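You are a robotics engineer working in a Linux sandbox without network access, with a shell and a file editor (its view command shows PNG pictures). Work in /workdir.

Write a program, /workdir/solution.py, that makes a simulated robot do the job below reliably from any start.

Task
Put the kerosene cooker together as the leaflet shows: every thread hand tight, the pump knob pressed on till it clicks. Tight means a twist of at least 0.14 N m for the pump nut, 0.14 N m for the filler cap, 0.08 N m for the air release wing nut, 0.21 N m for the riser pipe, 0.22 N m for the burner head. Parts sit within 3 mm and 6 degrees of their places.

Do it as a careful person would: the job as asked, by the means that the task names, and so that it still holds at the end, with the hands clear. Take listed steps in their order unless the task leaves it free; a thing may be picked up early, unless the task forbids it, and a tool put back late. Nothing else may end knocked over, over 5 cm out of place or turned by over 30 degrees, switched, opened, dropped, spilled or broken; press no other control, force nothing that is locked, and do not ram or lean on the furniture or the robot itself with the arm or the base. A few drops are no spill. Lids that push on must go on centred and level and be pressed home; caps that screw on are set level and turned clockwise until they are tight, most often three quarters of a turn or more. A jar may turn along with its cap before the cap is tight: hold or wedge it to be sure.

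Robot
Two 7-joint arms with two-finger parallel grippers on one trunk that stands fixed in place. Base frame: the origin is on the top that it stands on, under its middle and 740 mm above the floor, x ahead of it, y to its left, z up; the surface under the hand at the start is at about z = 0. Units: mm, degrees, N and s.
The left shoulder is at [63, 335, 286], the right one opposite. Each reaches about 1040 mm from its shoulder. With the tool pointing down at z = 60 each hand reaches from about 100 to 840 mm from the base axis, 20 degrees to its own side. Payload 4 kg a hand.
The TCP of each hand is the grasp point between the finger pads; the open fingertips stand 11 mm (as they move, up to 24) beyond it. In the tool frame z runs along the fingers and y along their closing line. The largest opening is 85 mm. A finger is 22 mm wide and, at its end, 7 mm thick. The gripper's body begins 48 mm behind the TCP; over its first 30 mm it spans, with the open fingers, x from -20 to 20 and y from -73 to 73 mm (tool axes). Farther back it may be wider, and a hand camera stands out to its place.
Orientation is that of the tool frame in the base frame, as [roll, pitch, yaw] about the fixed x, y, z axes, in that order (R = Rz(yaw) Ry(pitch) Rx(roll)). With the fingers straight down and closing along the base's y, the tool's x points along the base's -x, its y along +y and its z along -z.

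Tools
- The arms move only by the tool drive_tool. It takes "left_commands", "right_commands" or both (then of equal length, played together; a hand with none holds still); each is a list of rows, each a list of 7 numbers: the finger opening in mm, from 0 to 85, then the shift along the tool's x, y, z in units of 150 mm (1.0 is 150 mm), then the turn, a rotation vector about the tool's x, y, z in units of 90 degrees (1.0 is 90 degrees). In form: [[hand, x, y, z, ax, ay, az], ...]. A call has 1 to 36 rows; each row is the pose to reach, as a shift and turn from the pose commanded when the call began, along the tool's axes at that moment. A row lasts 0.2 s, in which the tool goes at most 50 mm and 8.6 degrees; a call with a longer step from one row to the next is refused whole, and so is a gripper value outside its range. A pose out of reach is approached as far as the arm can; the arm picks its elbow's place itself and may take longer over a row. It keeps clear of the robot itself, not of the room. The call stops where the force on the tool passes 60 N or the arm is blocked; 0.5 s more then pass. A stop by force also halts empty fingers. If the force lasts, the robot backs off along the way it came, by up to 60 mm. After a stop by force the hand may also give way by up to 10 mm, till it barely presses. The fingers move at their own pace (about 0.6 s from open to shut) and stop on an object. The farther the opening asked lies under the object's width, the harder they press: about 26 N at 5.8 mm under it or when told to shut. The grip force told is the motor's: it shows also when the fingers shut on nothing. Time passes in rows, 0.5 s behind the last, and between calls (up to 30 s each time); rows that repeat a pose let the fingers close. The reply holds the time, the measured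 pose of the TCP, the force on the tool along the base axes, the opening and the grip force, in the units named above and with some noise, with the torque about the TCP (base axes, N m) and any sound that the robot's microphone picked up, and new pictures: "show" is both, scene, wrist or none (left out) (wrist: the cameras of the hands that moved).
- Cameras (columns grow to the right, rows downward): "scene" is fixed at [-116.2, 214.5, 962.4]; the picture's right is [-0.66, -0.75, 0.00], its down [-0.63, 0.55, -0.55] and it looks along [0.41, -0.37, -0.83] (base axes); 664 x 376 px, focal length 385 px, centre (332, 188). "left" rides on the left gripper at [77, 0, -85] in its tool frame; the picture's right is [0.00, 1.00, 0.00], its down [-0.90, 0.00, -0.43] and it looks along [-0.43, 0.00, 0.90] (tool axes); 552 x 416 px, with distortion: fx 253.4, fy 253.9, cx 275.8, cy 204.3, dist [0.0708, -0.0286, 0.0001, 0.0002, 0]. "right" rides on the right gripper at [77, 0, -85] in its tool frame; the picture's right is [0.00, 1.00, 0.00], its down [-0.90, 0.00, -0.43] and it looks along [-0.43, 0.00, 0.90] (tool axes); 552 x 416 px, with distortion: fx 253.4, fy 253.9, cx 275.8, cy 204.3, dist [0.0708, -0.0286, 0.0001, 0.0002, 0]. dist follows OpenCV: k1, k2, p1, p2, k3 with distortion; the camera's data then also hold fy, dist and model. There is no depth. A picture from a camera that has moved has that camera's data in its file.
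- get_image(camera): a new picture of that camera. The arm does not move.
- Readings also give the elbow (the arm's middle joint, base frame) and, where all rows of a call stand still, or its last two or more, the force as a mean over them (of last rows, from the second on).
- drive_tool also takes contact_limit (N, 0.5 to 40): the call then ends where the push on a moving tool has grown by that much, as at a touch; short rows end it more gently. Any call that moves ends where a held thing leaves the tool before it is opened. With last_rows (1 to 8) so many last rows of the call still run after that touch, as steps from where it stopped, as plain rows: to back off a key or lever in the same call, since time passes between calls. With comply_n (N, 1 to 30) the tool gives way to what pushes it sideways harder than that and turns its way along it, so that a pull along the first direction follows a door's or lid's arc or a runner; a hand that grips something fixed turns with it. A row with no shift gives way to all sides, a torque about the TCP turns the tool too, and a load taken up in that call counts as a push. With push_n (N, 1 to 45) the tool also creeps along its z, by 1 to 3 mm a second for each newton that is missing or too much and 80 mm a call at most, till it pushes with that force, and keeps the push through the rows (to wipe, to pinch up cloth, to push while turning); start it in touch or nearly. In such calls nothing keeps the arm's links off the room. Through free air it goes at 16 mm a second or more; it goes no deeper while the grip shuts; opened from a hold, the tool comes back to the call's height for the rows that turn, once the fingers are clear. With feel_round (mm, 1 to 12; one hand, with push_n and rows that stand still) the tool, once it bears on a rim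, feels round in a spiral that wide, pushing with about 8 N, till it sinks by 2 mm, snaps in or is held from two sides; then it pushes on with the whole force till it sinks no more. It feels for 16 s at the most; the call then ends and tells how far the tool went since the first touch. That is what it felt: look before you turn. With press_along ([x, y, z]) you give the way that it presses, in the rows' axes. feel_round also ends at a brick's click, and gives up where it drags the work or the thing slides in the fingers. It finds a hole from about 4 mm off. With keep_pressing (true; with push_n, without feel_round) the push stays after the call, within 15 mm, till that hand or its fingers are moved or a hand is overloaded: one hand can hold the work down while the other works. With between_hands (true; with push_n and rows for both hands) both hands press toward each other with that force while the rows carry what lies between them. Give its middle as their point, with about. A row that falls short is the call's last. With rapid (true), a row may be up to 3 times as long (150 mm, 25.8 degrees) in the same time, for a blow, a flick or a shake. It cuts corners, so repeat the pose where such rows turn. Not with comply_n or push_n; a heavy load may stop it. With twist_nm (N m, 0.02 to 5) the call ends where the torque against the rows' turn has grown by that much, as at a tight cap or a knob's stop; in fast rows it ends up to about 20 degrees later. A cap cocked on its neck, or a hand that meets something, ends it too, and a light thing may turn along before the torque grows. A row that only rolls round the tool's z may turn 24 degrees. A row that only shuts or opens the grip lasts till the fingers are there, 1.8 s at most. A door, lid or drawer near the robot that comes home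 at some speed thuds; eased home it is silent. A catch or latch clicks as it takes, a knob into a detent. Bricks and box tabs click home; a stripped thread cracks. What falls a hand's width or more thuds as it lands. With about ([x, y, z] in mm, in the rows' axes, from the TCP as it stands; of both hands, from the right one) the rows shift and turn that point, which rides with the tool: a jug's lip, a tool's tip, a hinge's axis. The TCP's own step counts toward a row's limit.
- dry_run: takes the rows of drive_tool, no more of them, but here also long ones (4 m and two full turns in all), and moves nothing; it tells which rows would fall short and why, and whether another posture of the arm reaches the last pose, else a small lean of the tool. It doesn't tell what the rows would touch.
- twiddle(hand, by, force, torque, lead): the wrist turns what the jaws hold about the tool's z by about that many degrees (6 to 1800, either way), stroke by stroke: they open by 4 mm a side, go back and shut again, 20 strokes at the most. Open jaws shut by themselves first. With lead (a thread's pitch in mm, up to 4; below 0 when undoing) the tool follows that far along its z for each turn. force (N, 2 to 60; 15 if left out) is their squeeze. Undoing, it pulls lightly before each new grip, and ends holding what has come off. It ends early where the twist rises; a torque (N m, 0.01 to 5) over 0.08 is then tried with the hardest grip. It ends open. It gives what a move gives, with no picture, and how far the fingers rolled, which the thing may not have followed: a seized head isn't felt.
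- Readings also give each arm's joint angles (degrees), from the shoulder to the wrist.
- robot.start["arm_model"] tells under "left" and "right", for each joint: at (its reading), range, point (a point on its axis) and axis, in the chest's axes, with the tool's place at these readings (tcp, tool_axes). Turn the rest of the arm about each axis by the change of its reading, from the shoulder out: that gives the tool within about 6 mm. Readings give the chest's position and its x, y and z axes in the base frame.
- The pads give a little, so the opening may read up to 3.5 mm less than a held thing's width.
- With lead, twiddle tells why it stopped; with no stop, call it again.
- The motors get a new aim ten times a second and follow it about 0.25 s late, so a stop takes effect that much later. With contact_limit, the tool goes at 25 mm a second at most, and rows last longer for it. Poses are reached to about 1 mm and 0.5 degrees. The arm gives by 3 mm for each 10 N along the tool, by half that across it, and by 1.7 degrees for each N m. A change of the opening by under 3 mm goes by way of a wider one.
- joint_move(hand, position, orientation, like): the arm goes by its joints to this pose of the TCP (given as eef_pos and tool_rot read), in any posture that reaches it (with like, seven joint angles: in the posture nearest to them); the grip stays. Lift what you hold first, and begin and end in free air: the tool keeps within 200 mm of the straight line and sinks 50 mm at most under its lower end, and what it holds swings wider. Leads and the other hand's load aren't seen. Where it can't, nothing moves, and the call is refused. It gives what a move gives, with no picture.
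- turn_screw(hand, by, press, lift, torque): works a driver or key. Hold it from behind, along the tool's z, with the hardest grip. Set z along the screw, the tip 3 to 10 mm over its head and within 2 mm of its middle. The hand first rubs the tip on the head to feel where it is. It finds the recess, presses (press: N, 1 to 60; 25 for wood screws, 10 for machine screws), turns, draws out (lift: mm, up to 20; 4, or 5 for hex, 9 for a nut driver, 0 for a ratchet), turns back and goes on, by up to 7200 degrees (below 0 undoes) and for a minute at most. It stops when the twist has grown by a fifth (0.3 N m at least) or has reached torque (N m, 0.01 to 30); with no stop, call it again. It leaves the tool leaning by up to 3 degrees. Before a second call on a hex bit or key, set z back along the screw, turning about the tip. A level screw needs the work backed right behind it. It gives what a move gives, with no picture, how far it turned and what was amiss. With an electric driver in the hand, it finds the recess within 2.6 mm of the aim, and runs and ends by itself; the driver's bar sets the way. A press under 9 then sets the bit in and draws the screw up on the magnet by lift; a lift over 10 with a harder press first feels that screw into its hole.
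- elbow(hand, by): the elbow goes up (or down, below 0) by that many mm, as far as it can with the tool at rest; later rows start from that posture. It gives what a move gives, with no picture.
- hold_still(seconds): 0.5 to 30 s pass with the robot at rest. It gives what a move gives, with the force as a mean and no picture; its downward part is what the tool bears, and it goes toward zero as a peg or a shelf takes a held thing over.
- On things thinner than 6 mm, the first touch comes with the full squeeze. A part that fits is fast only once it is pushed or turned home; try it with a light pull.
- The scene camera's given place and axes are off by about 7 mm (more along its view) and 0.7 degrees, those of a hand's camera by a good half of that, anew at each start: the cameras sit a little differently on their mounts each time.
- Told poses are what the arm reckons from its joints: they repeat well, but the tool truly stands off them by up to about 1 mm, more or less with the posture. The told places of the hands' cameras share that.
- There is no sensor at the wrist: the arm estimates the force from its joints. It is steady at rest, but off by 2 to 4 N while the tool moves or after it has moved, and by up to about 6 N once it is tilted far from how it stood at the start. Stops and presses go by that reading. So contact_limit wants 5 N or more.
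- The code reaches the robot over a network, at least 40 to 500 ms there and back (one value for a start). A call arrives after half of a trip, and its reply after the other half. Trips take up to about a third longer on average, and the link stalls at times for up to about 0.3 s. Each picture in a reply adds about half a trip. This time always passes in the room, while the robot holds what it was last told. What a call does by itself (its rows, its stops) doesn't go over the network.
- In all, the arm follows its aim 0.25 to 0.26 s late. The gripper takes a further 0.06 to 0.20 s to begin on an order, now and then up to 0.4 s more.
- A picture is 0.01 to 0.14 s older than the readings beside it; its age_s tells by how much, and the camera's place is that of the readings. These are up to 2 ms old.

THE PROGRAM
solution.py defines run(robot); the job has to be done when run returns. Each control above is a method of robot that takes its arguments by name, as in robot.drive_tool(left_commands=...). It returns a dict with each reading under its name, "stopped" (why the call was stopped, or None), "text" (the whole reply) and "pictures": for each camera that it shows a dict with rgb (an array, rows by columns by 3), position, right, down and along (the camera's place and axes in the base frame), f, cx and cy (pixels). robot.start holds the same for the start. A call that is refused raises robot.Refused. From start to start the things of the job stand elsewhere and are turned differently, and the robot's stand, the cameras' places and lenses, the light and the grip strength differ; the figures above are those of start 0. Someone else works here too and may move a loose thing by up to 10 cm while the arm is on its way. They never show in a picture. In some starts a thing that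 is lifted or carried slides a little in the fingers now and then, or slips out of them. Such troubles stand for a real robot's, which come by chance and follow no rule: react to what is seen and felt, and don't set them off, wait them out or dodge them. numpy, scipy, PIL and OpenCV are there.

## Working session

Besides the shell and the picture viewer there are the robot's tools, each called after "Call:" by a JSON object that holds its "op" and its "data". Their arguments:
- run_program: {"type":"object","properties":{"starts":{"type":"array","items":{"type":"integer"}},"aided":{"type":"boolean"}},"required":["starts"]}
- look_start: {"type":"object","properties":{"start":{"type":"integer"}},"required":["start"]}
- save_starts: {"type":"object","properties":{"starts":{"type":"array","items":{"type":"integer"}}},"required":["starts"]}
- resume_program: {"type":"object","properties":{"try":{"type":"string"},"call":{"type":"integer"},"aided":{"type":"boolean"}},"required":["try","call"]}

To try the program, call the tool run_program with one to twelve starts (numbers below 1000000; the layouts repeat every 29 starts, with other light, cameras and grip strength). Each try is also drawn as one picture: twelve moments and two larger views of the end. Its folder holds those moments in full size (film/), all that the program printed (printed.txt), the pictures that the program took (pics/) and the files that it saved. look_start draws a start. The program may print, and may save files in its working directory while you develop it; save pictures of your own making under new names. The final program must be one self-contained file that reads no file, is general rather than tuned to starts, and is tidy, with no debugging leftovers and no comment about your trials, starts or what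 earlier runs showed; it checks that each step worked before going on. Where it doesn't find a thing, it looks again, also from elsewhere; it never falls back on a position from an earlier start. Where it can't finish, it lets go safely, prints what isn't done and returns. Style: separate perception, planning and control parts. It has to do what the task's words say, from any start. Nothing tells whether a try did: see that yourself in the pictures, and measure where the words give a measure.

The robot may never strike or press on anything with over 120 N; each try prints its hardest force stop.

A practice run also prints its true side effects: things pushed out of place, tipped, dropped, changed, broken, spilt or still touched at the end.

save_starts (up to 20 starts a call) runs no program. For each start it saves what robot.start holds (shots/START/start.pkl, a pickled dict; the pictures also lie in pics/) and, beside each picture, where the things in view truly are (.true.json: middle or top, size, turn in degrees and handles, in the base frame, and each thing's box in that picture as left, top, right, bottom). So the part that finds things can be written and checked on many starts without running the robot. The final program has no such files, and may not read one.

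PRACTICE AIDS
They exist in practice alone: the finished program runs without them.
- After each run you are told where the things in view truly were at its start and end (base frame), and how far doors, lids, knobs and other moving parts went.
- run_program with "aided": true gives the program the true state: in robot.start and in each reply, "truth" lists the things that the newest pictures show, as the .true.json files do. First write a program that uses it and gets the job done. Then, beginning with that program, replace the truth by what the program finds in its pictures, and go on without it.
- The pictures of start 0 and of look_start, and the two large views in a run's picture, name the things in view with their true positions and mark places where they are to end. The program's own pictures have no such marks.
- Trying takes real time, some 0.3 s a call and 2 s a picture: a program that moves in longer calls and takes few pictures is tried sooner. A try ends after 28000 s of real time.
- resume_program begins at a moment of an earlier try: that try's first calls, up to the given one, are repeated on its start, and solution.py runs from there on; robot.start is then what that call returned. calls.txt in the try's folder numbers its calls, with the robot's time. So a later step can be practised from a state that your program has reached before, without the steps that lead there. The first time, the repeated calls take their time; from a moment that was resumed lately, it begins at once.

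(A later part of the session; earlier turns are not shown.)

```bash
cd /workdir; wc -l src/*.py; cat devcfg.json; cat build.sh; ls runs | tail -30; nproc
```

```text
   119 src/a_head.py
   148 src/b_shapes.py
    42 src/c_hand.py
   166 src/c_kinds.py
   213 src/d_view.py
    27 src/e_calib.py
   384 src/e_find.py
    46 src/f_kin.py
    95 src/g_room.py
   129 src/i_route.py
    37 src/j_survey.py
   183 src/k_grasp.py
   141 src/l_arm.py
   249 src/m_bench.py
   329 src/n_job.py
  2308 total
{"all":{"time":2100,"setbacks":12},
"5":{"steps":[11,12,13,14,15],"drop":{"11":[0.2,330],"13":[0.5,380],"15":[0.05,150]}},
"6":{"steps":[0,1,2,3],"drop":{"0":[0.3,250],"1":[0.4,300],"2":[0.3,300],"3":[0.2,300]}},
"10":{"steps":[0,6,7,8,9,10],"drop":{"6":[0.3,300],"7":[0.3,300],"8":[0.3,300],"9":[0.3,300],"10":[0.3,300]}},
"11":{"steps":[1,4,5,11,12,13,14,15],"drop":{"1":[0.1,250],"4":[0.3,300],"5":[0.3,300],"14":[0.3,335]}}}
#!/bin/bash
# usage: build.sh [extra files]
cd /workdir
cat src/a_head.py src/b_shapes.py src/c_hand.py src/c_kinds.py src/d_view.py src/e_calib.py src/e_find.py src/f_kin.py src/g_room.py src/i_route.py src/j_survey.py src/k_grasp.py src/l_arm.py src/m_bench.py src/n_job.py "$@" > solution.py
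python -c "import ast;ast.parse(open('solution.py').read())" && wc -l solution.py
016_start9
017_start14
017_start9
018_start0
018_start14
018_start18
018_start3
018_start4
018_start9
019_start0
019_start1
019_start16
019_start21
019_start25
019_start3
019_start4
019_start7
019_start9
020_start1
020_start10
020_start11
020_start12
020_start16
020_start17
020_start2
020_start25
020_start5
020_start6
020_start7
020_start8
2
```

```bash
cd /workdir; cat src/a_head.py src/b_shapes.py src/c_hand.py src/c_kinds.py
```

```text
"""Assemble the kerosene cooker of the leaflet with a two-armed robot."""
import copy
import itertools
import math
from dataclasses import dataclass, field
from functools import cached_property, lru_cache

import cv2
import numpy as np
from scipy import ndimage
from scipy.spatial import ConvexHull, cKDTree
from scipy.spatial.distance import cdist
from scipy.spatial.transform import Rotation

# =============================================================================
# Geometry (mm and degrees; a pose is a 4 x 4 matrix)
# =============================================================================

X, Y, Z = np.eye(3)


def unit(v):
    v = np.asarray(v, float)
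    return v / np.maximum(np.linalg.norm(v, axis=-1, keepdims=True), 1e-9)


def pose_of(position=(0, 0, 0), axes=np.eye(3)):
    pose = np.eye(4)
    pose[:3, :3], pose[:3, 3] = axes, position
    return pose


def shift(x=0.0, y=0.0, z=0.0):
    return pose_of((x, y, z))


def turn(axis, degrees=1.0):
    return pose_of(axes=Rotation.from_rotvec(np.multiply(axis, math.radians(degrees))).as_matrix())


def inverse(pose):
    return pose_of(-pose[:3, :3].T @ pose[:3, 3], pose[:3, :3].T)


def carry(pose, points):
    return np.asarray(points, float) @ pose[:3, :3].T + pose[:3, 3]


def spread(poses, points):
    """The points as each of the poses carries them."""
    return points @ poses[:, :3, :3].transpose(0, 2, 1) + poses[:, None, :3, 3]


def nudge(six):
    """The pose for a shift and a rotation vector."""
    return shift(*six[:3]) @ turn(six[3:])


def rotation_vector(pose):
    return Rotation.from_matrix(pose[:3, :3]).as_rotvec(degrees=True)


def unwrapped(vectors):
    """Rotation vectors, each lengthened by whole turns so that it continues the one before."""
    chain = [np.zeros(3)]
    for vector in vectors:
        chain.append(min((vector + 360 * k * unit(vector) for k in (0, -1, 1)), key=lambda v: np.linalg.norm(v - chain[-1])))
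    return np.array(chain[1:])


def angle_between(a, b):
    return math.degrees(math.acos(np.clip(unit(a) @ unit(b), -1, 1)))


def tilt_of(pose):
    return angle_between(pose[:3, 2], Z)


def heading(v):
    return math.degrees(math.atan2(v[1], v[0]))


def bearing(degrees):
    return np.array([math.cos(math.radians(degrees)), math.sin(math.radians(degrees)), 0.0])


def wrapped(degrees, period=360.0):
    return (degrees + period / 2) % period - period / 2


def flat_distance(a, b):
    return math.hypot(a[0] - b[0], a[1] - b[1])


def pose_gap(a, b, reach):
    """How far apart two poses are, counting a turn by how far it moves points at some distance from their origin."""
    return np.linalg.norm((a - b)[:3, 3]) + reach * math.radians(np.linalg.norm(rotation_vector(inverse(a) @ b)))


def lattice(*axes):
    return np.stack(np.meshgrid(*axes, indexing="ij"), -1).reshape(-1, len(axes))


def span(reach, step):
    return np.arange(-int(reach / step), int(reach / step) + 1) * float(step)


def shifted(pose, offsets):
    poses = np.tile(pose, (len(offsets), 1, 1))
    poses[:, :3, 3] += offsets
    return poses


def beads(corners, spacing=25):
    """Points strung along a chain of straight lines."""
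    return np.concatenate([np.linspace(a, b, 2 + int(np.linalg.norm(np.subtract(b, a)) / spacing))
                           for a, b in itertools.pairwise(corners)])


class Lathe:
    """A solid of revolution about an upright axis; its outline (radius, height) runs anticlockwise."""

    def __init__(self, outline, at=(0, 0)):
        self.at = np.array([*at, 0.0])
        self.a = np.array(outline, float)
        self.b = np.roll(self.a, -1, axis=0)
        self.normal = unit((self.b - self.a)[:, ::-1] * [1, -1])
        self.faces = np.flatnonzero(self.a[:, 0] + self.b[:, 0] > 0)

    def _points(self, radius, angle, height):
        return np.stack(np.broadcast_arrays(radius * np.cos(angle), radius * np.sin(angle), height), -1)

    def edges(self, eye, spacing):
        """Points, tangents and outward directions of the creases and outlines that may show from the eye."""
        eye = eye - self.at
        away, facing = max(math.hypot(eye[0], eye[1]), 1e-6), math.atan2(eye[1], eye[0])
        found = []
        for k in self.faces:
            (r, z), n, before = self.a[k], self.normal[k], self.normal[k - 1]
            if r > 0:
                count = max(8, int(2 * math.pi * r / spacing))
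                angle = np.arange(count) * 2 * math.pi / count
                sight = np.c_[away * np.cos(angle - facing) - r, np.full(count, eye[2] - z)]
                front, front_before = sight @ n > 0, sight @ before > 0
                angle = angle[front | front_before if n @ before < 0.87 else front != front_before]
                out = unit(n + before)
                found.append((self._points(r, angle, z), self._points(1, angle + math.pi / 2, 0),
                              self._points(out[0], angle, out[1])))
            if n[0] > 0.05:
                cosine = (n[0] * r - n[1] * (eye[2] - z)) / (n[0] * away)
                if abs(cosine) < 1:
                    run = self.b[k] - self.a[k]
                    count = max(1, round(math.hypot(*run) / spacing))
                    along = np.tile(self.a[k] + np.outer((np.arange(count) + 0.5) / count, run), (2, 1))
                    angle = facing + np.repeat([-1, 1], count) * math.acos(cosine)
                    found.append((self._points(along[:, 0], angle, along[:, 1]),
                                  self._points(run[0], angle, run[1]), self._points(n[0], angle, n[1])))
        points, tangents, outward = map(np.concatenate, zip(*found))
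        return points + self.at, unit(tangents), outward

    def skin(self, spacing):
        """Points spread evenly over the surface, with their normals."""
        found = []
        for k in self.faces:
            run = self.b[k] - self.a[k]
            rings = max(1, round(math.hypot(*run) / spacing))
            for r, z in self.a[k] + np.outer((np.arange(rings) + 0.5) / rings, run):
                count = max(3, int(2 * math.pi * r / spacing))
                angle = np.arange(count) * 2 * math.pi / count
                found.append((self._points(r, angle, z), self._points(self.normal[k, 0], angle, self.normal[k, 1])))
        points, normals = map(np.concatenate, zip(*found))
        return points + self.at, normals

    def hides(self, points, eye):
        """Which of the points lie behind this solid."""
        p, d = points - self.at, eye - points
        qa, qb, qc = [v[:, None] for v in ((d[:, :2] ** 2).sum(1), (p[:, :2] * d[:, :2]).sum(1), (p[:, :2] ** 2).sum(1))]
        (r0, z0), (r1, z1) = self.a[self.faces].T, self.b[self.faces].T
        pz, dz, flat = p[:, 2:], d[:, 2:], z0 == z1
        with np.errstate(all="ignore"):
            t = (z0[flat] - pz) / dz
            radius = np.sqrt(qa * t * t + 2 * qb * t + qc)
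            hit = ((t > 0) & (t < 1) & ((radius - r0[flat]) * (radius - r1[flat]) <= 0)).any(1)
            r0, z0, r1, z1 = r0[~flat], z0[~flat], r1[~flat], z1[~flat]
            slope = (r1 - r0) / (z1 - z0)
            u, v = r0 + slope * (pz - z0), slope * dz
            a, b, c = qa - v * v, qb - u * v, qc - u * u
            root = np.sqrt(b * b - a * c)
            for t in ((-b - root) / a, (-b + root) / a):
                z = pz + t * dz
                hit |= ((t > 0) & (t < 1) & ((z - z0) * (z - z1) <= 0)).any(1)
        return hit


class Plate:
    """A convex outline (x, z), anticlockwise, drawn out along y from `near` to `far` and then placed."""

    def __init__(self, outline, near, far, place=np.eye(4)):
        outline = np.array(outline, float)
        n = len(outline)
        self.corners = carry(place, [(x, y, z) for y in (near, far) for x, z in outline])
        side = unit((np.roll(outline, -1, axis=0) - outline)[:, ::-1] * [1, -1])
        self.normals = np.array([(x, 0, z) for x, z in side] + [-Y, Y]) @ place[:3, :3].T
        self.offsets = (self.normals @ self.corners.T).max(1)
        self.lines = [line for k in range(n) for line in (
            (k, (k + 1) % n, k, n), (n + k, n + (k + 1) % n, k, n + 1), (k, n + k, k, (k - 1) % n))]

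    def edges(self, eye, spacing):
        front = self.normals @ eye > self.offsets
        found = []
        for i, j, f, g in self.lines:
            if front[f] != front[g] or front[f] and self.normals[f] @ self.normals[g] < 0.6:
                run = self.corners[j] - self.corners[i]
                count = max(1, round(np.linalg.norm(run) / spacing))
                found.append((self.corners[i] + np.outer((np.arange(count) + 0.5) / count, run),
                              np.tile(unit(run), (count, 1)), np.tile(unit(self.normals[f] + self.normals[g]), (count, 1))))
        return tuple(map(np.concatenate, zip(*found))) if found else (np.zeros((0, 3)),) * 3

    def skin(self, spacing):
        found = []
        for normal, offset in zip(self.normals, self.offsets):
            corners = self.corners[self.corners @ normal > offset - 1e-6]
            u = unit(corners[1] - corners[0])
            basis = np.array([u, np.cross(normal, u)])
            low, high = (corners @ basis.T).min(0), (corners @ basis.T).max(0)
            counts = np.maximum(1, np.round((high - low) / spacing)).astype(int)
            cells = (np.array(list(np.ndindex(*counts))) + 0.5) / counts
            points = (low + cells * (high - low)) @ basis + offset * normal
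            points = points[(points @ self.normals.T < self.offsets + 1e-6).all(1)]
            found.append((points, np.tile(normal, (len(points), 1))))
        return tuple(map(np.concatenate, zip(*found)))

    def distance(self, points):
        """How far outside the plate each point lies at the least; below zero inside."""
        return (points @ self.normals.T - self.offsets).max(1)

    def hides(self, points, eye):
        rate = (eye - points) @ self.normals.T
        t = (self.offsets - points @ self.normals.T) / np.where(np.abs(rate) < 1e-9, 1e-9, rate)
        enter = np.where(rate <= -1e-9, t, 0).max(1)
        return np.maximum(enter, 0) < np.minimum(np.where(rate > -1e-9, t, 1).min(1), 1)


def rectangle(x0, x1, z0, z1):
    return [(x0, z0), (x1, z0), (x1, z1), (x0, z1)]


def post(outline, at=(0, 0)):
    """A solid of revolution that is closed on its axis."""
    return Lathe([(0, outline[0][1]), *outline, (0, outline[-1][1])], at)


def skin_of(solids, spacing):
    return tuple(map(np.concatenate, zip(*(solid.skin(spacing) for solid in solids))))


def hidden(points, eye, bodies):
    """Which points lie behind any of the bodies, each given as (solids, pose)."""
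    behind = np.zeros(len(points), bool)
    for solids, pose in bodies:
        back = inverse(pose)
        local, local_eye = carry(back, points), carry(back, eye)
        for solid in solids:
            behind[~behind] = solid.hides(local[~behind], local_eye)
    return behind


def fingertip(width):
    """How far the fingertips stand beyond the tool's centre at an opening."""
    return 24.2 - 57.15 + math.sqrt(57.15 ** 2 - (width / 2 - 5) ** 2)


def both_sides(outline, depth):
    return [Plate(outline, -depth, depth, turn(Z, side)) for side in (90, -90)]


def pads(width):
    tip = fingertip(width)
    return both_sides(rectangle(width / 2 + 0.15, width / 2 + 6.8, tip - 37.1, tip), 10.85)


def fingers(width):
    """The fingers, their links and the palm, in the tool's frame."""
    y, tip, wide = width / 2, fingertip(width), 62 + width / 8
    return (both_sides([(y, tip - 38), (y + 14, tip - 38), (y + 12, tip - 14), (y + 7, tip), (y, tip)], 11)
            + both_sides([(5, -78), (wide, -78), (wide, -62), (y + 31, tip - 46), (y + 13, tip - 35), (y + 1, tip - 38)], 20)
            + [Plate(rectangle(-20, 20, -78, -48), -38, 38)])


WRIST = [Plate([47 * bearing(45 * k + 22.5)[:2] for k in range(8)], 78, 340, turn(X, -90)),
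         Plate(rectangle(-54, 100, -130, -76), -19, 19), Plate(rectangle(30, 76, -172, -128), -48, 48)]


@lru_cache(maxsize=None)
def hand_solids(width):
    return fingers(width) + WRIST


@lru_cache(maxsize=None)
def hand_points(width):
    """Points all over the hand, with its camera and wrist."""
    return np.concatenate([skin_of(hand_solids(width), 24)[0], *(plate.corners for plate in hand_solids(width))])


def hand_down(position, camera_side):
    """The tool's pose with the fingers down and the camera on the side of that bearing."""
    return shift(*position) @ turn(Z, camera_side) @ turn(X, 180)


@dataclass(frozen=True)
class Hold:
    """A stretch of a part that the pads can close on, along the z of `frame` and across its y."""
    low: float
    high: float
    width: float
    floor: float                # the fingers stay above this height of the upright part
    frame: tuple = (0, 0)       # its bearing, and how far along its y it lies from the part's axis
    is_round: bool = True
    least: float = 0.2          # the share of it that the pads have to cover


@dataclass(frozen=True)
class Thread:
    travel: float       # from resting on the thread to seated
    pitch: float
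    tight: float        # N m


@dataclass(eq=False)
class Kind:
    """A kind of thing. Its frame has the origin under its middle and z up when it stands as in the cooker."""
    name: str
    solids: list
    colour: tuple               # logarithms of green / red and green / blue against grey, and of brightness against the table
    holds: tuple = ()
    rests: tuple = (0,)         # the tilts at which it can lie still
    period: float = 0.0         # the turn about z after which it looks the same; 0 if it is round
    filling: tuple = ()         # solids that take up room but whose edges can't be foretold
    polished: bool = False      # it shows its own colour only where it doesn't mirror the table

    @cached_property
    def skin(self):
        size = np.ptp(skin_of(self.solids, 10)[0], axis=0).prod() ** (1 / 3)
        return skin_of(self.solids, np.clip(size / 14, 2.0, 5.0))

    @cached_property
    def points(self):
        rims = [solid.edges(np.array([1.0, 2.0, height]), 3.0)[0] for solid in self.solids for height in (-900, 900)]
        return np.concatenate([self.skin[0], *rims, *(solid.skin(3.0)[0] for solid in self.filling)])

    @cached_property
    def hull(self):
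        return self.points[ConvexHull(self.points).vertices]

    @cached_property
    def height(self):
        return self.points[:, 2].max()

    @cached_property
    def middle(self):
        return self.height / 2 * Z

    @cached_property
    def radius(self):
        return np.linalg.norm(self.hull - self.middle, axis=1).max()


@dataclass(eq=False)
class Thing:
    kind: Kind
    pose: np.ndarray
    quality: float = 1.0        # how well the pictures bear it out, from 0 to 1
    edges: int = 0              # how many points of its edges they showed
    views: tuple = ()           # the near views among them

    @property
    def is_level(self):
        return min(tilt_of(self.pose), 180 - tilt_of(self.pose)) < 1

    @property
    def evidence(self):
        return self.quality * self.edges ** 0.3 * (1 if tilt_of(self.pose) < 1 else 0.92)

    @property
    def points(self):
        return carry(self.pose, self.kind.points)

    @property
    def middle(self):
        return carry(self.pose, self.kind.middle)

    @property
    def body(self):
        return self.kind.solids, self.pose


BRASS, WOOD, IRON = (-0.27, 0.75, -0.2), (-0.25, 0.28, -0.27), (-0.02, 0.02, -0.6)
PUMP_AT, FILLER_AT, AIR_AT = (54, 0), (-54, 0), (0, -56)
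SOCKETS = [tuple(97 * bearing(45 + 90 * k)[:2]) for k in range(4)]

TANK = Kind("tank", [
    post([(70, 10), (80, 14), (84, 20), (85, 28), (85, 50), (83.5, 57), (79, 63), (70, 68), (50, 73), (25, 76), (1, 77)]),
    post([(14.4, 50), (14.4, 103), (10.5, 103), (10.5, 113), (7.6, 113), (7.6, 52)], PUMP_AT),
    post([(15.6, 50), (15.6, 85), (11.6, 85), (11.6, 95), (8.8, 95), (8.8, 52)], FILLER_AT),
    post([(13, 50), (13, 85.4), (4, 85.4), (4, 93.7)]),
    post([(7.5, 50), (7.5, 85.1), (3, 85.1), (3, 92.4)], AIR_AT),
    *(post([(9.5, 0), (9.5, 75), (7.6, 75), (6, 73), (6, 20)], at) for at in SOCKETS)], BRASS, period=360)
BOARD = Kind("parts board", [Plate(rectangle(-150, 150, 0, 8), -135, 135)], WOOD, period=180)
STAND = Kind("washer's stand", [Plate(rectangle(-15, 15, 0, 8), -6, 6)], WOOD, period=180)
RACK = Kind("rod holder", [Plate(rectangle(-130, 130, 0, 40), -28, 28)], WOOD, period=180)
RACK_HOLES = [(52.0 * k, 0.0, 6.0) for k in range(-2, 3)]

WASHER = Kind("fibre washer", [Lathe(rectangle(5.5, 12.1, 0, 3))], (-0.56, 0.31, -0.28), (Hold(0, 3, 24.2, -2),))
PLUNGER = Kind("pump plunger", [post([(6.8, 0), (7.4, 9.3), (3, 9.3), (3, 78), (1.8, 80)])], (-0.03, 0.05, -0.2),
               (Hold(60, 78, 6, 58, least=0.12),), (93,))
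WING_NUT = Kind("air release wing nut", [post([(6.5, 0), (6.5, 13)]), Plate(rectangle(-12.6, 12.6, 13, 28), -2, 2)], BRASS,
                (Hold(14, 28, 4, 14, is_round=False), Hold(14, 28, 25.2, 1.5, (90, 0), False, 0.12)), (0, 100), 180)
FILLER_CAP = Kind("filler cap", [Lathe([(0, 10), (12, 10), (12, 0), (17.3, 0), (17.3, 14), (14.1, 17), (0, 17)])],
                  (-1.0, 0.1, -0.7), (Hold(0, 14, 34.6, 4),), (0, 90, 180))
PUMP_NUT = Kind("pump nut", [Lathe([(3.1, 10), (11, 10), (11, 0), (15.9, 0), (15.9, 15), (3.1, 15)])], BRASS,
                (Hold(0, 15, 31.8, 3),), (0, 90, 180))
KNOB = Kind("pump knob", [post([(4, 8), (4, 0), (7.6, 0), (7.6, 8.7), (13, 12.3), (13, 20.3), (9.1, 25)])], (-0.02, 0.02, -0.76),
            (Hold(12.3, 20.3, 26, 9),), (0, 68, 90, 180))
RISER = Kind("riser pipe", [post([(13.6, 0), (13.6, 14), (6.7, 14), (6.7, 46.8), (10.4, 46.8), (10.4, 50), (4.4, 50), (4.4, 63)])],
             BRASS, (Hold(0, 14, 27.2, 3),), (0, 94))
DISH = Kind("priming dish", [Lathe([(5.6, 0), (25, 0), (26, 12.7), (24.5, 12.7), (23.6, 2.7), (5.6, 2.7)])], (-0.54, 0.39, -0.4),
            (Hold(0, 13, 52, 2),), (0, 180))
HEAD = Kind("burner head", [post([(11.6, 0), (11.6, 16), (7, 19)]),
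                            post([(24.8, 35.6), (24.8, 46.2), (22.3, 46.2), (22.3, 39), (9.1, 39), (9.1, 52.2)])],
            (-0.2, 0.32, -0.4), (Hold(36, 46, 50, 32),), (0, 71, 162), filling=(post([(10, 18), (17, 25), (17, 36)]),))
INNER_CAP = Kind("inner burner cap", [Lathe([(0, 18), (9.7, 18), (9.7, 0), (13.5, 0), (13.5, 18.4), (8, 20.3), (0, 21)])],
                 (0.04, 0.0, -0.13), (Hold(0, 18.4, 27, 9),), (0, 90, 180), polished=True)
OUTER_CAP = Kind("outer burner cap", [Lathe([(0, 25), (18, 25), (18, 0), (21, 0), (20.2, 25.6), (12, 28.3), (0, 29)])], IRON,
                 (Hold(0, 26, 42, 12),), (0, 90, 180))
LEG = Kind("cooker leg", [post([(6, 0), (6, 185), (3.5, 185), (3.5, 193), (1, 199)])], (0.22, -0.25, -0.7),
           (Hold(155, 182, 12, 155, least=0.3),), (90,))
PAN_SUPPORT = Kind("pan support", [
    Lathe(rectangle(88, 105, 0, 3)), *(Lathe(rectangle(4, 11, 0, 4), at) for at in SOCKETS),
    *(Plate([(88, 3), (105, 3), (105, 22), (44, 22), (44, 12)], -2, 2, turn(Z, 90 * k)) for k in range(4))], IRON,
    tuple(Hold(12, 22, 61, 8, (0, y), False) for y in (-74.5, 74.5)), period=90)
RODS = (LEG, PLUNGER)
SMALL_PARTS = (WASHER, WING_NUT, FILLER_CAP, PUMP_NUT, KNOB, RISER, DISH, HEAD, INNER_CAP, OUTER_CAP)


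@dataclass(frozen=True)
class Step:
    """A step of the leaflet; heights are those of the part's foot over the table."""
    kind: Kind
    at: tuple
    entry: float        # clear above what it goes onto
    seat: float         # home
    thread: Thread = None

    @property
    def place(self):
        return shift(*self.at, self.seat)

    @property
    def needs_force(self):
        return self.thread is not None or self.kind is KNOB

    @property
    def give(self):
        """How far above its seat the part may come to rest when it is merely lowered."""
        return self.thread.travel + 2 if self.thread else {KNOB: 8.5, PLUNGER: 20, LEG: 20}.get(self.kind, 4)


STEPS = (Step(WASHER, (0, 0), 94, 86), Step(PLUNGER, PUMP_AT, 113, 78),
         Step(WING_NUT, AIR_AT, 93, 86, Thread(6.0, 1.0, 0.08)), Step(FILLER_CAP, FILLER_AT, 95, 86, Thread(4.5, 1.5, 0.14)),
         Step(PUMP_NUT, PUMP_AT, 158, 104, Thread(4.5, 1.5, 0.14)), Step(KNOB, PUMP_AT, 158, 149),
         Step(RISER, (0, 0), 94, 89, Thread(4.5, 1.5, 0.21)), Step(DISH, (0, 0), 152, 139),
         Step(HEAD, (0, 0), 152, 141, Thread(5.0, 1.5, 0.22)), Step(INNER_CAP, (0, 0), 193, 181), Step(OUTER_CAP, (0, 0), 202, 181),
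         *(Step(LEG, at, 75, 30) for at in SOCKETS), Step(PAN_SUPPORT, (0, 0), 229, 216))
```

```bash
cd /workdir; cat src/d_view.py src/e_calib.py
```

```text
TABLE_TINT = np.float32([0.23, 0.10])


class Lens:
    """Where a camera sits on what carries it, and how it sees the colour of the table."""

    def __init__(self, mount):
        self.mount, self.table = mount, None

    def learn_table(self, views):
        tints = np.concatenate([view.tint[view.open > 0] for view in views])
        self.table = np.median(tints[tints[:, 0] > 0.7 * np.percentile(tints[:, 0], 92)], axis=0)


def camera_pose(picture):
    axes = np.array([picture["right"], picture["down"], picture["along"]]).T
    return pose_of(picture["position"], Rotation.from_matrix(axes).as_matrix())


class View:
    """A picture, with the pose of the tool that carried the camera and the opening of its fingers."""

    def __init__(self, picture, lens, tool=np.eye(4), width=None):
        self.lens, self.tool, self.width = lens, tool, width
        self.focal = np.array([picture["f"], picture.get("fy", picture["f"])])
        self.centre = np.array([picture["cx"], picture["cy"]]) - 0.5
        self.radial = np.array(picture.get("dist", (0, 0)))[:2]
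        self.rgb = cv2.GaussianBlur(np.asarray(picture["rgb"], np.float32), (0, 0), 0.6)
        self.open = np.zeros(self.rgb.shape[:2], np.uint8)
        self.open[3:-3, 3:-3] = 255

    @property
    def pose(self):
        return self.tool @ self.lens.mount

    @property
    def eye(self):
        return self.pose[:3, 3]

    def project(self, points):
        local = carry(inverse(self.pose), points)
        xy = np.clip(local[..., :2] / np.maximum(local[..., 2:], 1e-3), -4, 4)
        r2 = np.minimum((xy ** 2).sum(-1, keepdims=True), 2.2)
        return xy * (1 + self.radial[0] * r2 + self.radial[1] * r2 ** 2) * self.focal + self.centre

    def rays(self, pixels):
        bent = (np.asarray(pixels, float) - self.centre) / self.focal
        xy = bent
        for _ in range(5):
            r2 = (xy ** 2).sum(-1, keepdims=True)
            xy = bent / (1 + self.radial[0] * r2 + self.radial[1] * r2 ** 2)
        return unit(np.concatenate([xy, np.ones_like(xy[..., :1])], -1)) @ self.pose[:3, :3].T

    def on_plane(self, pixels, height):
        rays = self.rays(pixels)
        return self.eye + rays * (height - self.eye[2]) / np.minimum(rays[..., 2:], -1e-3)

    def shows(self, pixels):
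        return sample(self.open, pixels) > 250

    def silhouette(self, clouds, margin):
        """A mask over the convex hulls of some sets of points."""
        mask = np.zeros_like(self.open)
        for cloud in clouds:
            hull = cv2.convexHull(np.round(self.project(cloud) * 8).astype(np.int32))
            cv2.fillConvexPoly(mask, hull, 255, shift=3)
        return cv2.dilate(mask, disc(margin)) > 0

    def mask_fingers(self):
        self.open[self.silhouette([carry(self.tool, plate.corners) for plate in fingers(self.width)], 2)] = 0
        return self

    @property
    def tint(self):
        """The logarithms of green over red and of green over blue."""
        logs = np.log(cv2.GaussianBlur(self.rgb, (0, 0), 1.0) + 6)
        return logs[..., 1:2] - logs[..., ::2]

    @cached_property
    def bare(self):
        """A mask of the bare table: patches of its colour, with the glare that they shade into."""
        green, blue = np.moveaxis(self.tint - self.lens.table * [0, 1], 2, 0).astype(np.float32)
        green /= self.lens.table[0]
        bright = np.log(cv2.GaussianBlur(self.rgb[..., 1], (0, 0), 1.0) + 25)
        steep = [np.hypot(*np.gradient(cv2.GaussianBlur(image, (0, 0), 1.0))) for image in (green, bright)]
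        smooth = self.open * ((green > 0.15) & (np.abs(blue) < 0.17) & (steep[0] < 0.045) & (steep[1] < 0.05))
        count, patches = cv2.connectedComponents(cv2.morphologyEx(smooth, cv2.MORPH_OPEN, disc(3)), connectivity=4)
        sure = ndimage.mean(green > 0.78, patches, np.arange(count)) > 0.3
        sure[0] = False
        return cv2.dilate(np.uint8(255) * sure[patches], disc(1))

    @cached_property
    def colour(self):
        """The tint against grey, and the logarithm of the brightness against that of the table nearby."""
        bright, bare = np.log(self.rgb[..., 1] + 6), np.float32(self.bare[::8, ::8] > 0)
        level = (cv2.GaussianBlur(bare * bright[::8, ::8], (0, 0), 7) + 0.01 * np.median(bright)) / (cv2.GaussianBlur(bare, (0, 0), 7) + 0.01)
        return np.dstack([self.tint - self.lens.table + TABLE_TINT, bright - cv2.resize(level, bright.shape[::-1])]).astype(np.float32)

    @cached_property
    def grey(self):
        """How near each pixel is to the tint of bright steel, from 0 to 1."""
        off = np.linalg.norm(self.colour[..., :2] - np.float32(INNER_CAP.colour[:2]), axis=-1)
        return np.maximum(np.exp(-0.5 * (off / 0.1) ** 2), self.rgb.min(2) > 235)

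    @cached_property
    def flow(self):
        """The strength of edges with twice their direction, as two channels."""
        gx, gy = (cv2.Sobel(self.rgb, cv2.CV_32F, *d, scale=0.25) for d in ((1, 0), (0, 1)))
        tensor = np.dstack([(gx * gx - gy * gy).sum(2), 2 * (gx * gy).sum(2)])
        tensor /= (self.rgb.mean(2, keepdims=True) + 40) ** 2
        tensor /= np.linalg.norm(tensor, axis=2, keepdims=True) + 0.12 ** 2
        return cv2.GaussianBlur(tensor * (self.open[..., None] > 0), (0, 0), 1.0)


def disc(radius):
    return cv2.getStructuringElement(cv2.MORPH_ELLIPSE, (2 * radius + 1,) * 2)


def sample(image, pixels):
    """The image at an array of pixel positions, interpolated."""
    flat = np.asarray(pixels, np.float32).reshape(-1, 2)
    count = len(flat)
    grid = np.zeros((count // 512 + 1, 512, 2), np.float32)
    grid.reshape(-1, 2)[:count] = flat
    values = cv2.remap(image, grid, None, cv2.INTER_LINEAR).reshape(-1, *image.shape[2:])[:count]
    return values.reshape(np.shape(pixels)[:-1] + image.shape[2:])


def contour(view, solids, pose, others=(), spacing=2.5):
    """A body's visible edge points and outward directions (in its own frame), and their pixels and normals in the picture."""
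    eye = carry(inverse(pose), view.eye)
    step = spacing * np.linalg.norm(eye) / view.focal[0]
    points, tangents, outward = map(np.concatenate, zip(*(solid.edges(eye, step) for solid in solids)))
    pixels = view.project(carry(pose, points))
    keep = view.shows(pixels)
    keep[keep] = ~hidden(carry(pose, points + 0.25 * outward)[keep], view.eye, [(solids, pose), *others])
    points, pixels = points[keep], pixels[keep]
    along = unit(view.project(carry(pose, points + 0.1 * tangents[keep])) - pixels)
    return points, outward[keep], pixels, along[:, ::-1] * [1, -1]


def edge_match(view, solids, pose, trials, others, spacing):
    """How well a body's edges meet the picture's at each of some poses near the given one: (sums, count)."""
    points, _, _, normals = contour(view, solids, pose, others, spacing)
    wanted = np.c_[normals[:, 0] ** 2 - normals[:, 1] ** 2, 2 * normals.prod(1)]
    return (sample(view.flow, view.project(spread(trials, points))) * wanted).sum((1, 2)), len(points)


def sheen_match(view, kind, pose, trials):
    """By how much a polished part is greyer where it mirrors the room than around its outline, at each of some poses near the given one."""
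    (points, normals), eye, body = [values[::5] for values in kind.skin], carry(inverse(pose), view.eye), [(kind.solids, np.eye(4))]
    sight = unit(eye - points)
    facing = (sight * normals).sum(1, keepdims=True)
    grey = (facing[:, 0] > 0.2) & ((2 * facing * normals - sight) @ pose[2, :3] > 0.15) & ~hidden(points + 0.3 * normals, eye, body)
    rim, outward = contour(view, kind.solids, pose, spacing=4)[:2]
    halo = rim + (2 + 2 * np.linalg.norm(eye) / view.focal[0]) * outward
    halo = halo[~hidden(halo + 40 * unit(halo - eye), eye, body)]
    inside, outside = (sample(view.grey, view.project(spread(trials, cloud))).sum(1) / (len(cloud) + 1) for cloud in (points[grey], halo))
    return inside - outside


def nearest_edges(view, pixels, normals, sigma):
    """For each pixel: how far along its normal the likeliest edge lies, and how clear it is (0 to 1)."""
    steps = span(math.ceil(2.5 * sigma) + 1, 0.5)
    line = pixels[:, None] + steps[:, None] * normals[:, None]
    along = (normals[:, ::-1] * [1, -1])[:, None]
    profile = sum(sample(view.rgb, line + k * along) for k in (-1, 0, 1)) / 3
    slope = np.linalg.norm(profile[:, 2:] - profile[:, :-2], axis=-1) / (profile[:, 1:-1].mean(-1) + 40)
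    before, here, after = slope[:, :-2], slope[:, 1:-1], slope[:, 2:]
    clarity = here ** 2 / (here ** 2 + 0.06 ** 2) * ((here >= before) & (here > after)) * view.shows(line[:, 2:-2])
    best = np.argmax(clarity * here ** 0.25 * np.exp(-0.5 * (steps[2:-2] / sigma) ** 2), axis=1)
    pick = np.arange(len(pixels)), best
    fine = (before[pick] - after[pick]) / np.minimum(before[pick] - 2 * here[pick] + after[pick], -1e-9) / 2
    return steps[2:-2][best] + 0.5 * np.clip(fine, -0.5, 0.5), clarity[pick]


@dataclass
class Fit:
    values: np.ndarray
    support: float      # the share of the model's edges that the pictures confirm
    count: int


def fit_edges(scene, start, slack, sigmas=(3, 2, 1.2, 0.8, 0.8), spacing=2.5, swell=0.01):
    """Adjust some values until the edges of bodies meet those in the pictures.

    scene(values) lists (view, solids, their pose, bodies in front); slack tells how far each value
    is expected to be from its start, and swell how much thicker or thinner the bodies may look."""
    start, slack = np.append(start, 0.0), np.append(slack, swell)
    values = start.copy()
    miss = clarity = np.zeros(0)
    for sigma in sigmas:
        found = []
        for view, solids, pose, others in scene(values[:-1]):
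            points, outward, pixels, normals = contour(view, solids, pose, others, spacing)
            offset, clear = nearest_edges(view, pixels, normals, sigma)
            found.append((points, outward, normals, (pixels * normals).sum(1) + offset, clear))

        def misses(trial):
            return np.concatenate([(view.project(carry(pose, points + trial[-1] * outward)) * normals).sum(1) - goal
                                   for (view, _, pose, _), (points, outward, normals, goal, _) in zip(scene(trial[:-1]), found)])

        clarity, miss = np.concatenate([entry[-1] for entry in found]), misses(values)
        jacobian = np.array([(misses(values + 0.01 * e) - miss) / 0.01 for e in np.eye(len(values))]).T
        for _ in range(4):
            weight = clarity / (1 + (miss / (0.6 * sigma)) ** 2) ** 2
            info = jacobian.T @ (weight[:, None] * jacobian) + np.diag(slack ** -2.0)
            step = -np.linalg.solve(info, jacobian.T @ (weight * miss) + (values - start) / slack ** 2)
            values, miss = values + step, miss + jacobian @ step
    support = float(np.mean(clarity * np.exp(-0.5 * (miss / 0.8) ** 2))) if len(miss) else 0.0
    return Fit(values[:-1], support, len(miss))


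def remounted(view, change, pose):
    """Where a body would have to be for the view to show it as a camera moved by `change` does."""
    return view.pose @ inverse(change) @ inverse(view.pose) @ pose


def calibrate_on_pads(views):
    """Correct the mount of a hand's camera from pictures of its own finger pads."""
    lens, offsets = views[0].lens, lattice(*[span(14, 1.5)] * 3)
    match = sum(edge_match(view, pads(view.width), view.tool, shifted(view.tool, -offsets @ view.tool[:3, :3].T), (), 6)[0]
                for view in views)
    lens.mount = shift(*offsets[np.argmax(match)]) @ lens.mount
    fit = fit_edges(lambda v: [(view, pads(view.width), remounted(view, nudge(v), view.tool), ()) for view in views],
                    np.zeros(6), [2, 2, 2, 0.3, 0.3, 0.3], (3, 2, 1.5, 1, 0.8, 0.8))
    lens.mount = lens.mount @ nudge(fit.values)


def calibrate_on_tank(views, tank, scenery):
    """Correct the mount of a hand's camera from views all around the tank; tell the tank's pose."""
    def moved(values):
        return tank @ shift(*values[:2]) @ turn(Z, values[2])

    fit = fit_edges(lambda v: [(view, TANK.solids, remounted(view, nudge(v[3:]), moved(v)), blockers(view, TANK, tank, scenery)) for view in views],
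                    np.zeros(9), [3, 3, 2, 1.5, 1.5, 1.5, 0.5, 0.5, 0.5], (5, 4, 3, 2, 1.5, 1, 0.8, 0.8))
    views[0].lens.mount = views[0].lens.mount @ nudge(fit.values[3:])
    return moved(fit.values)
```

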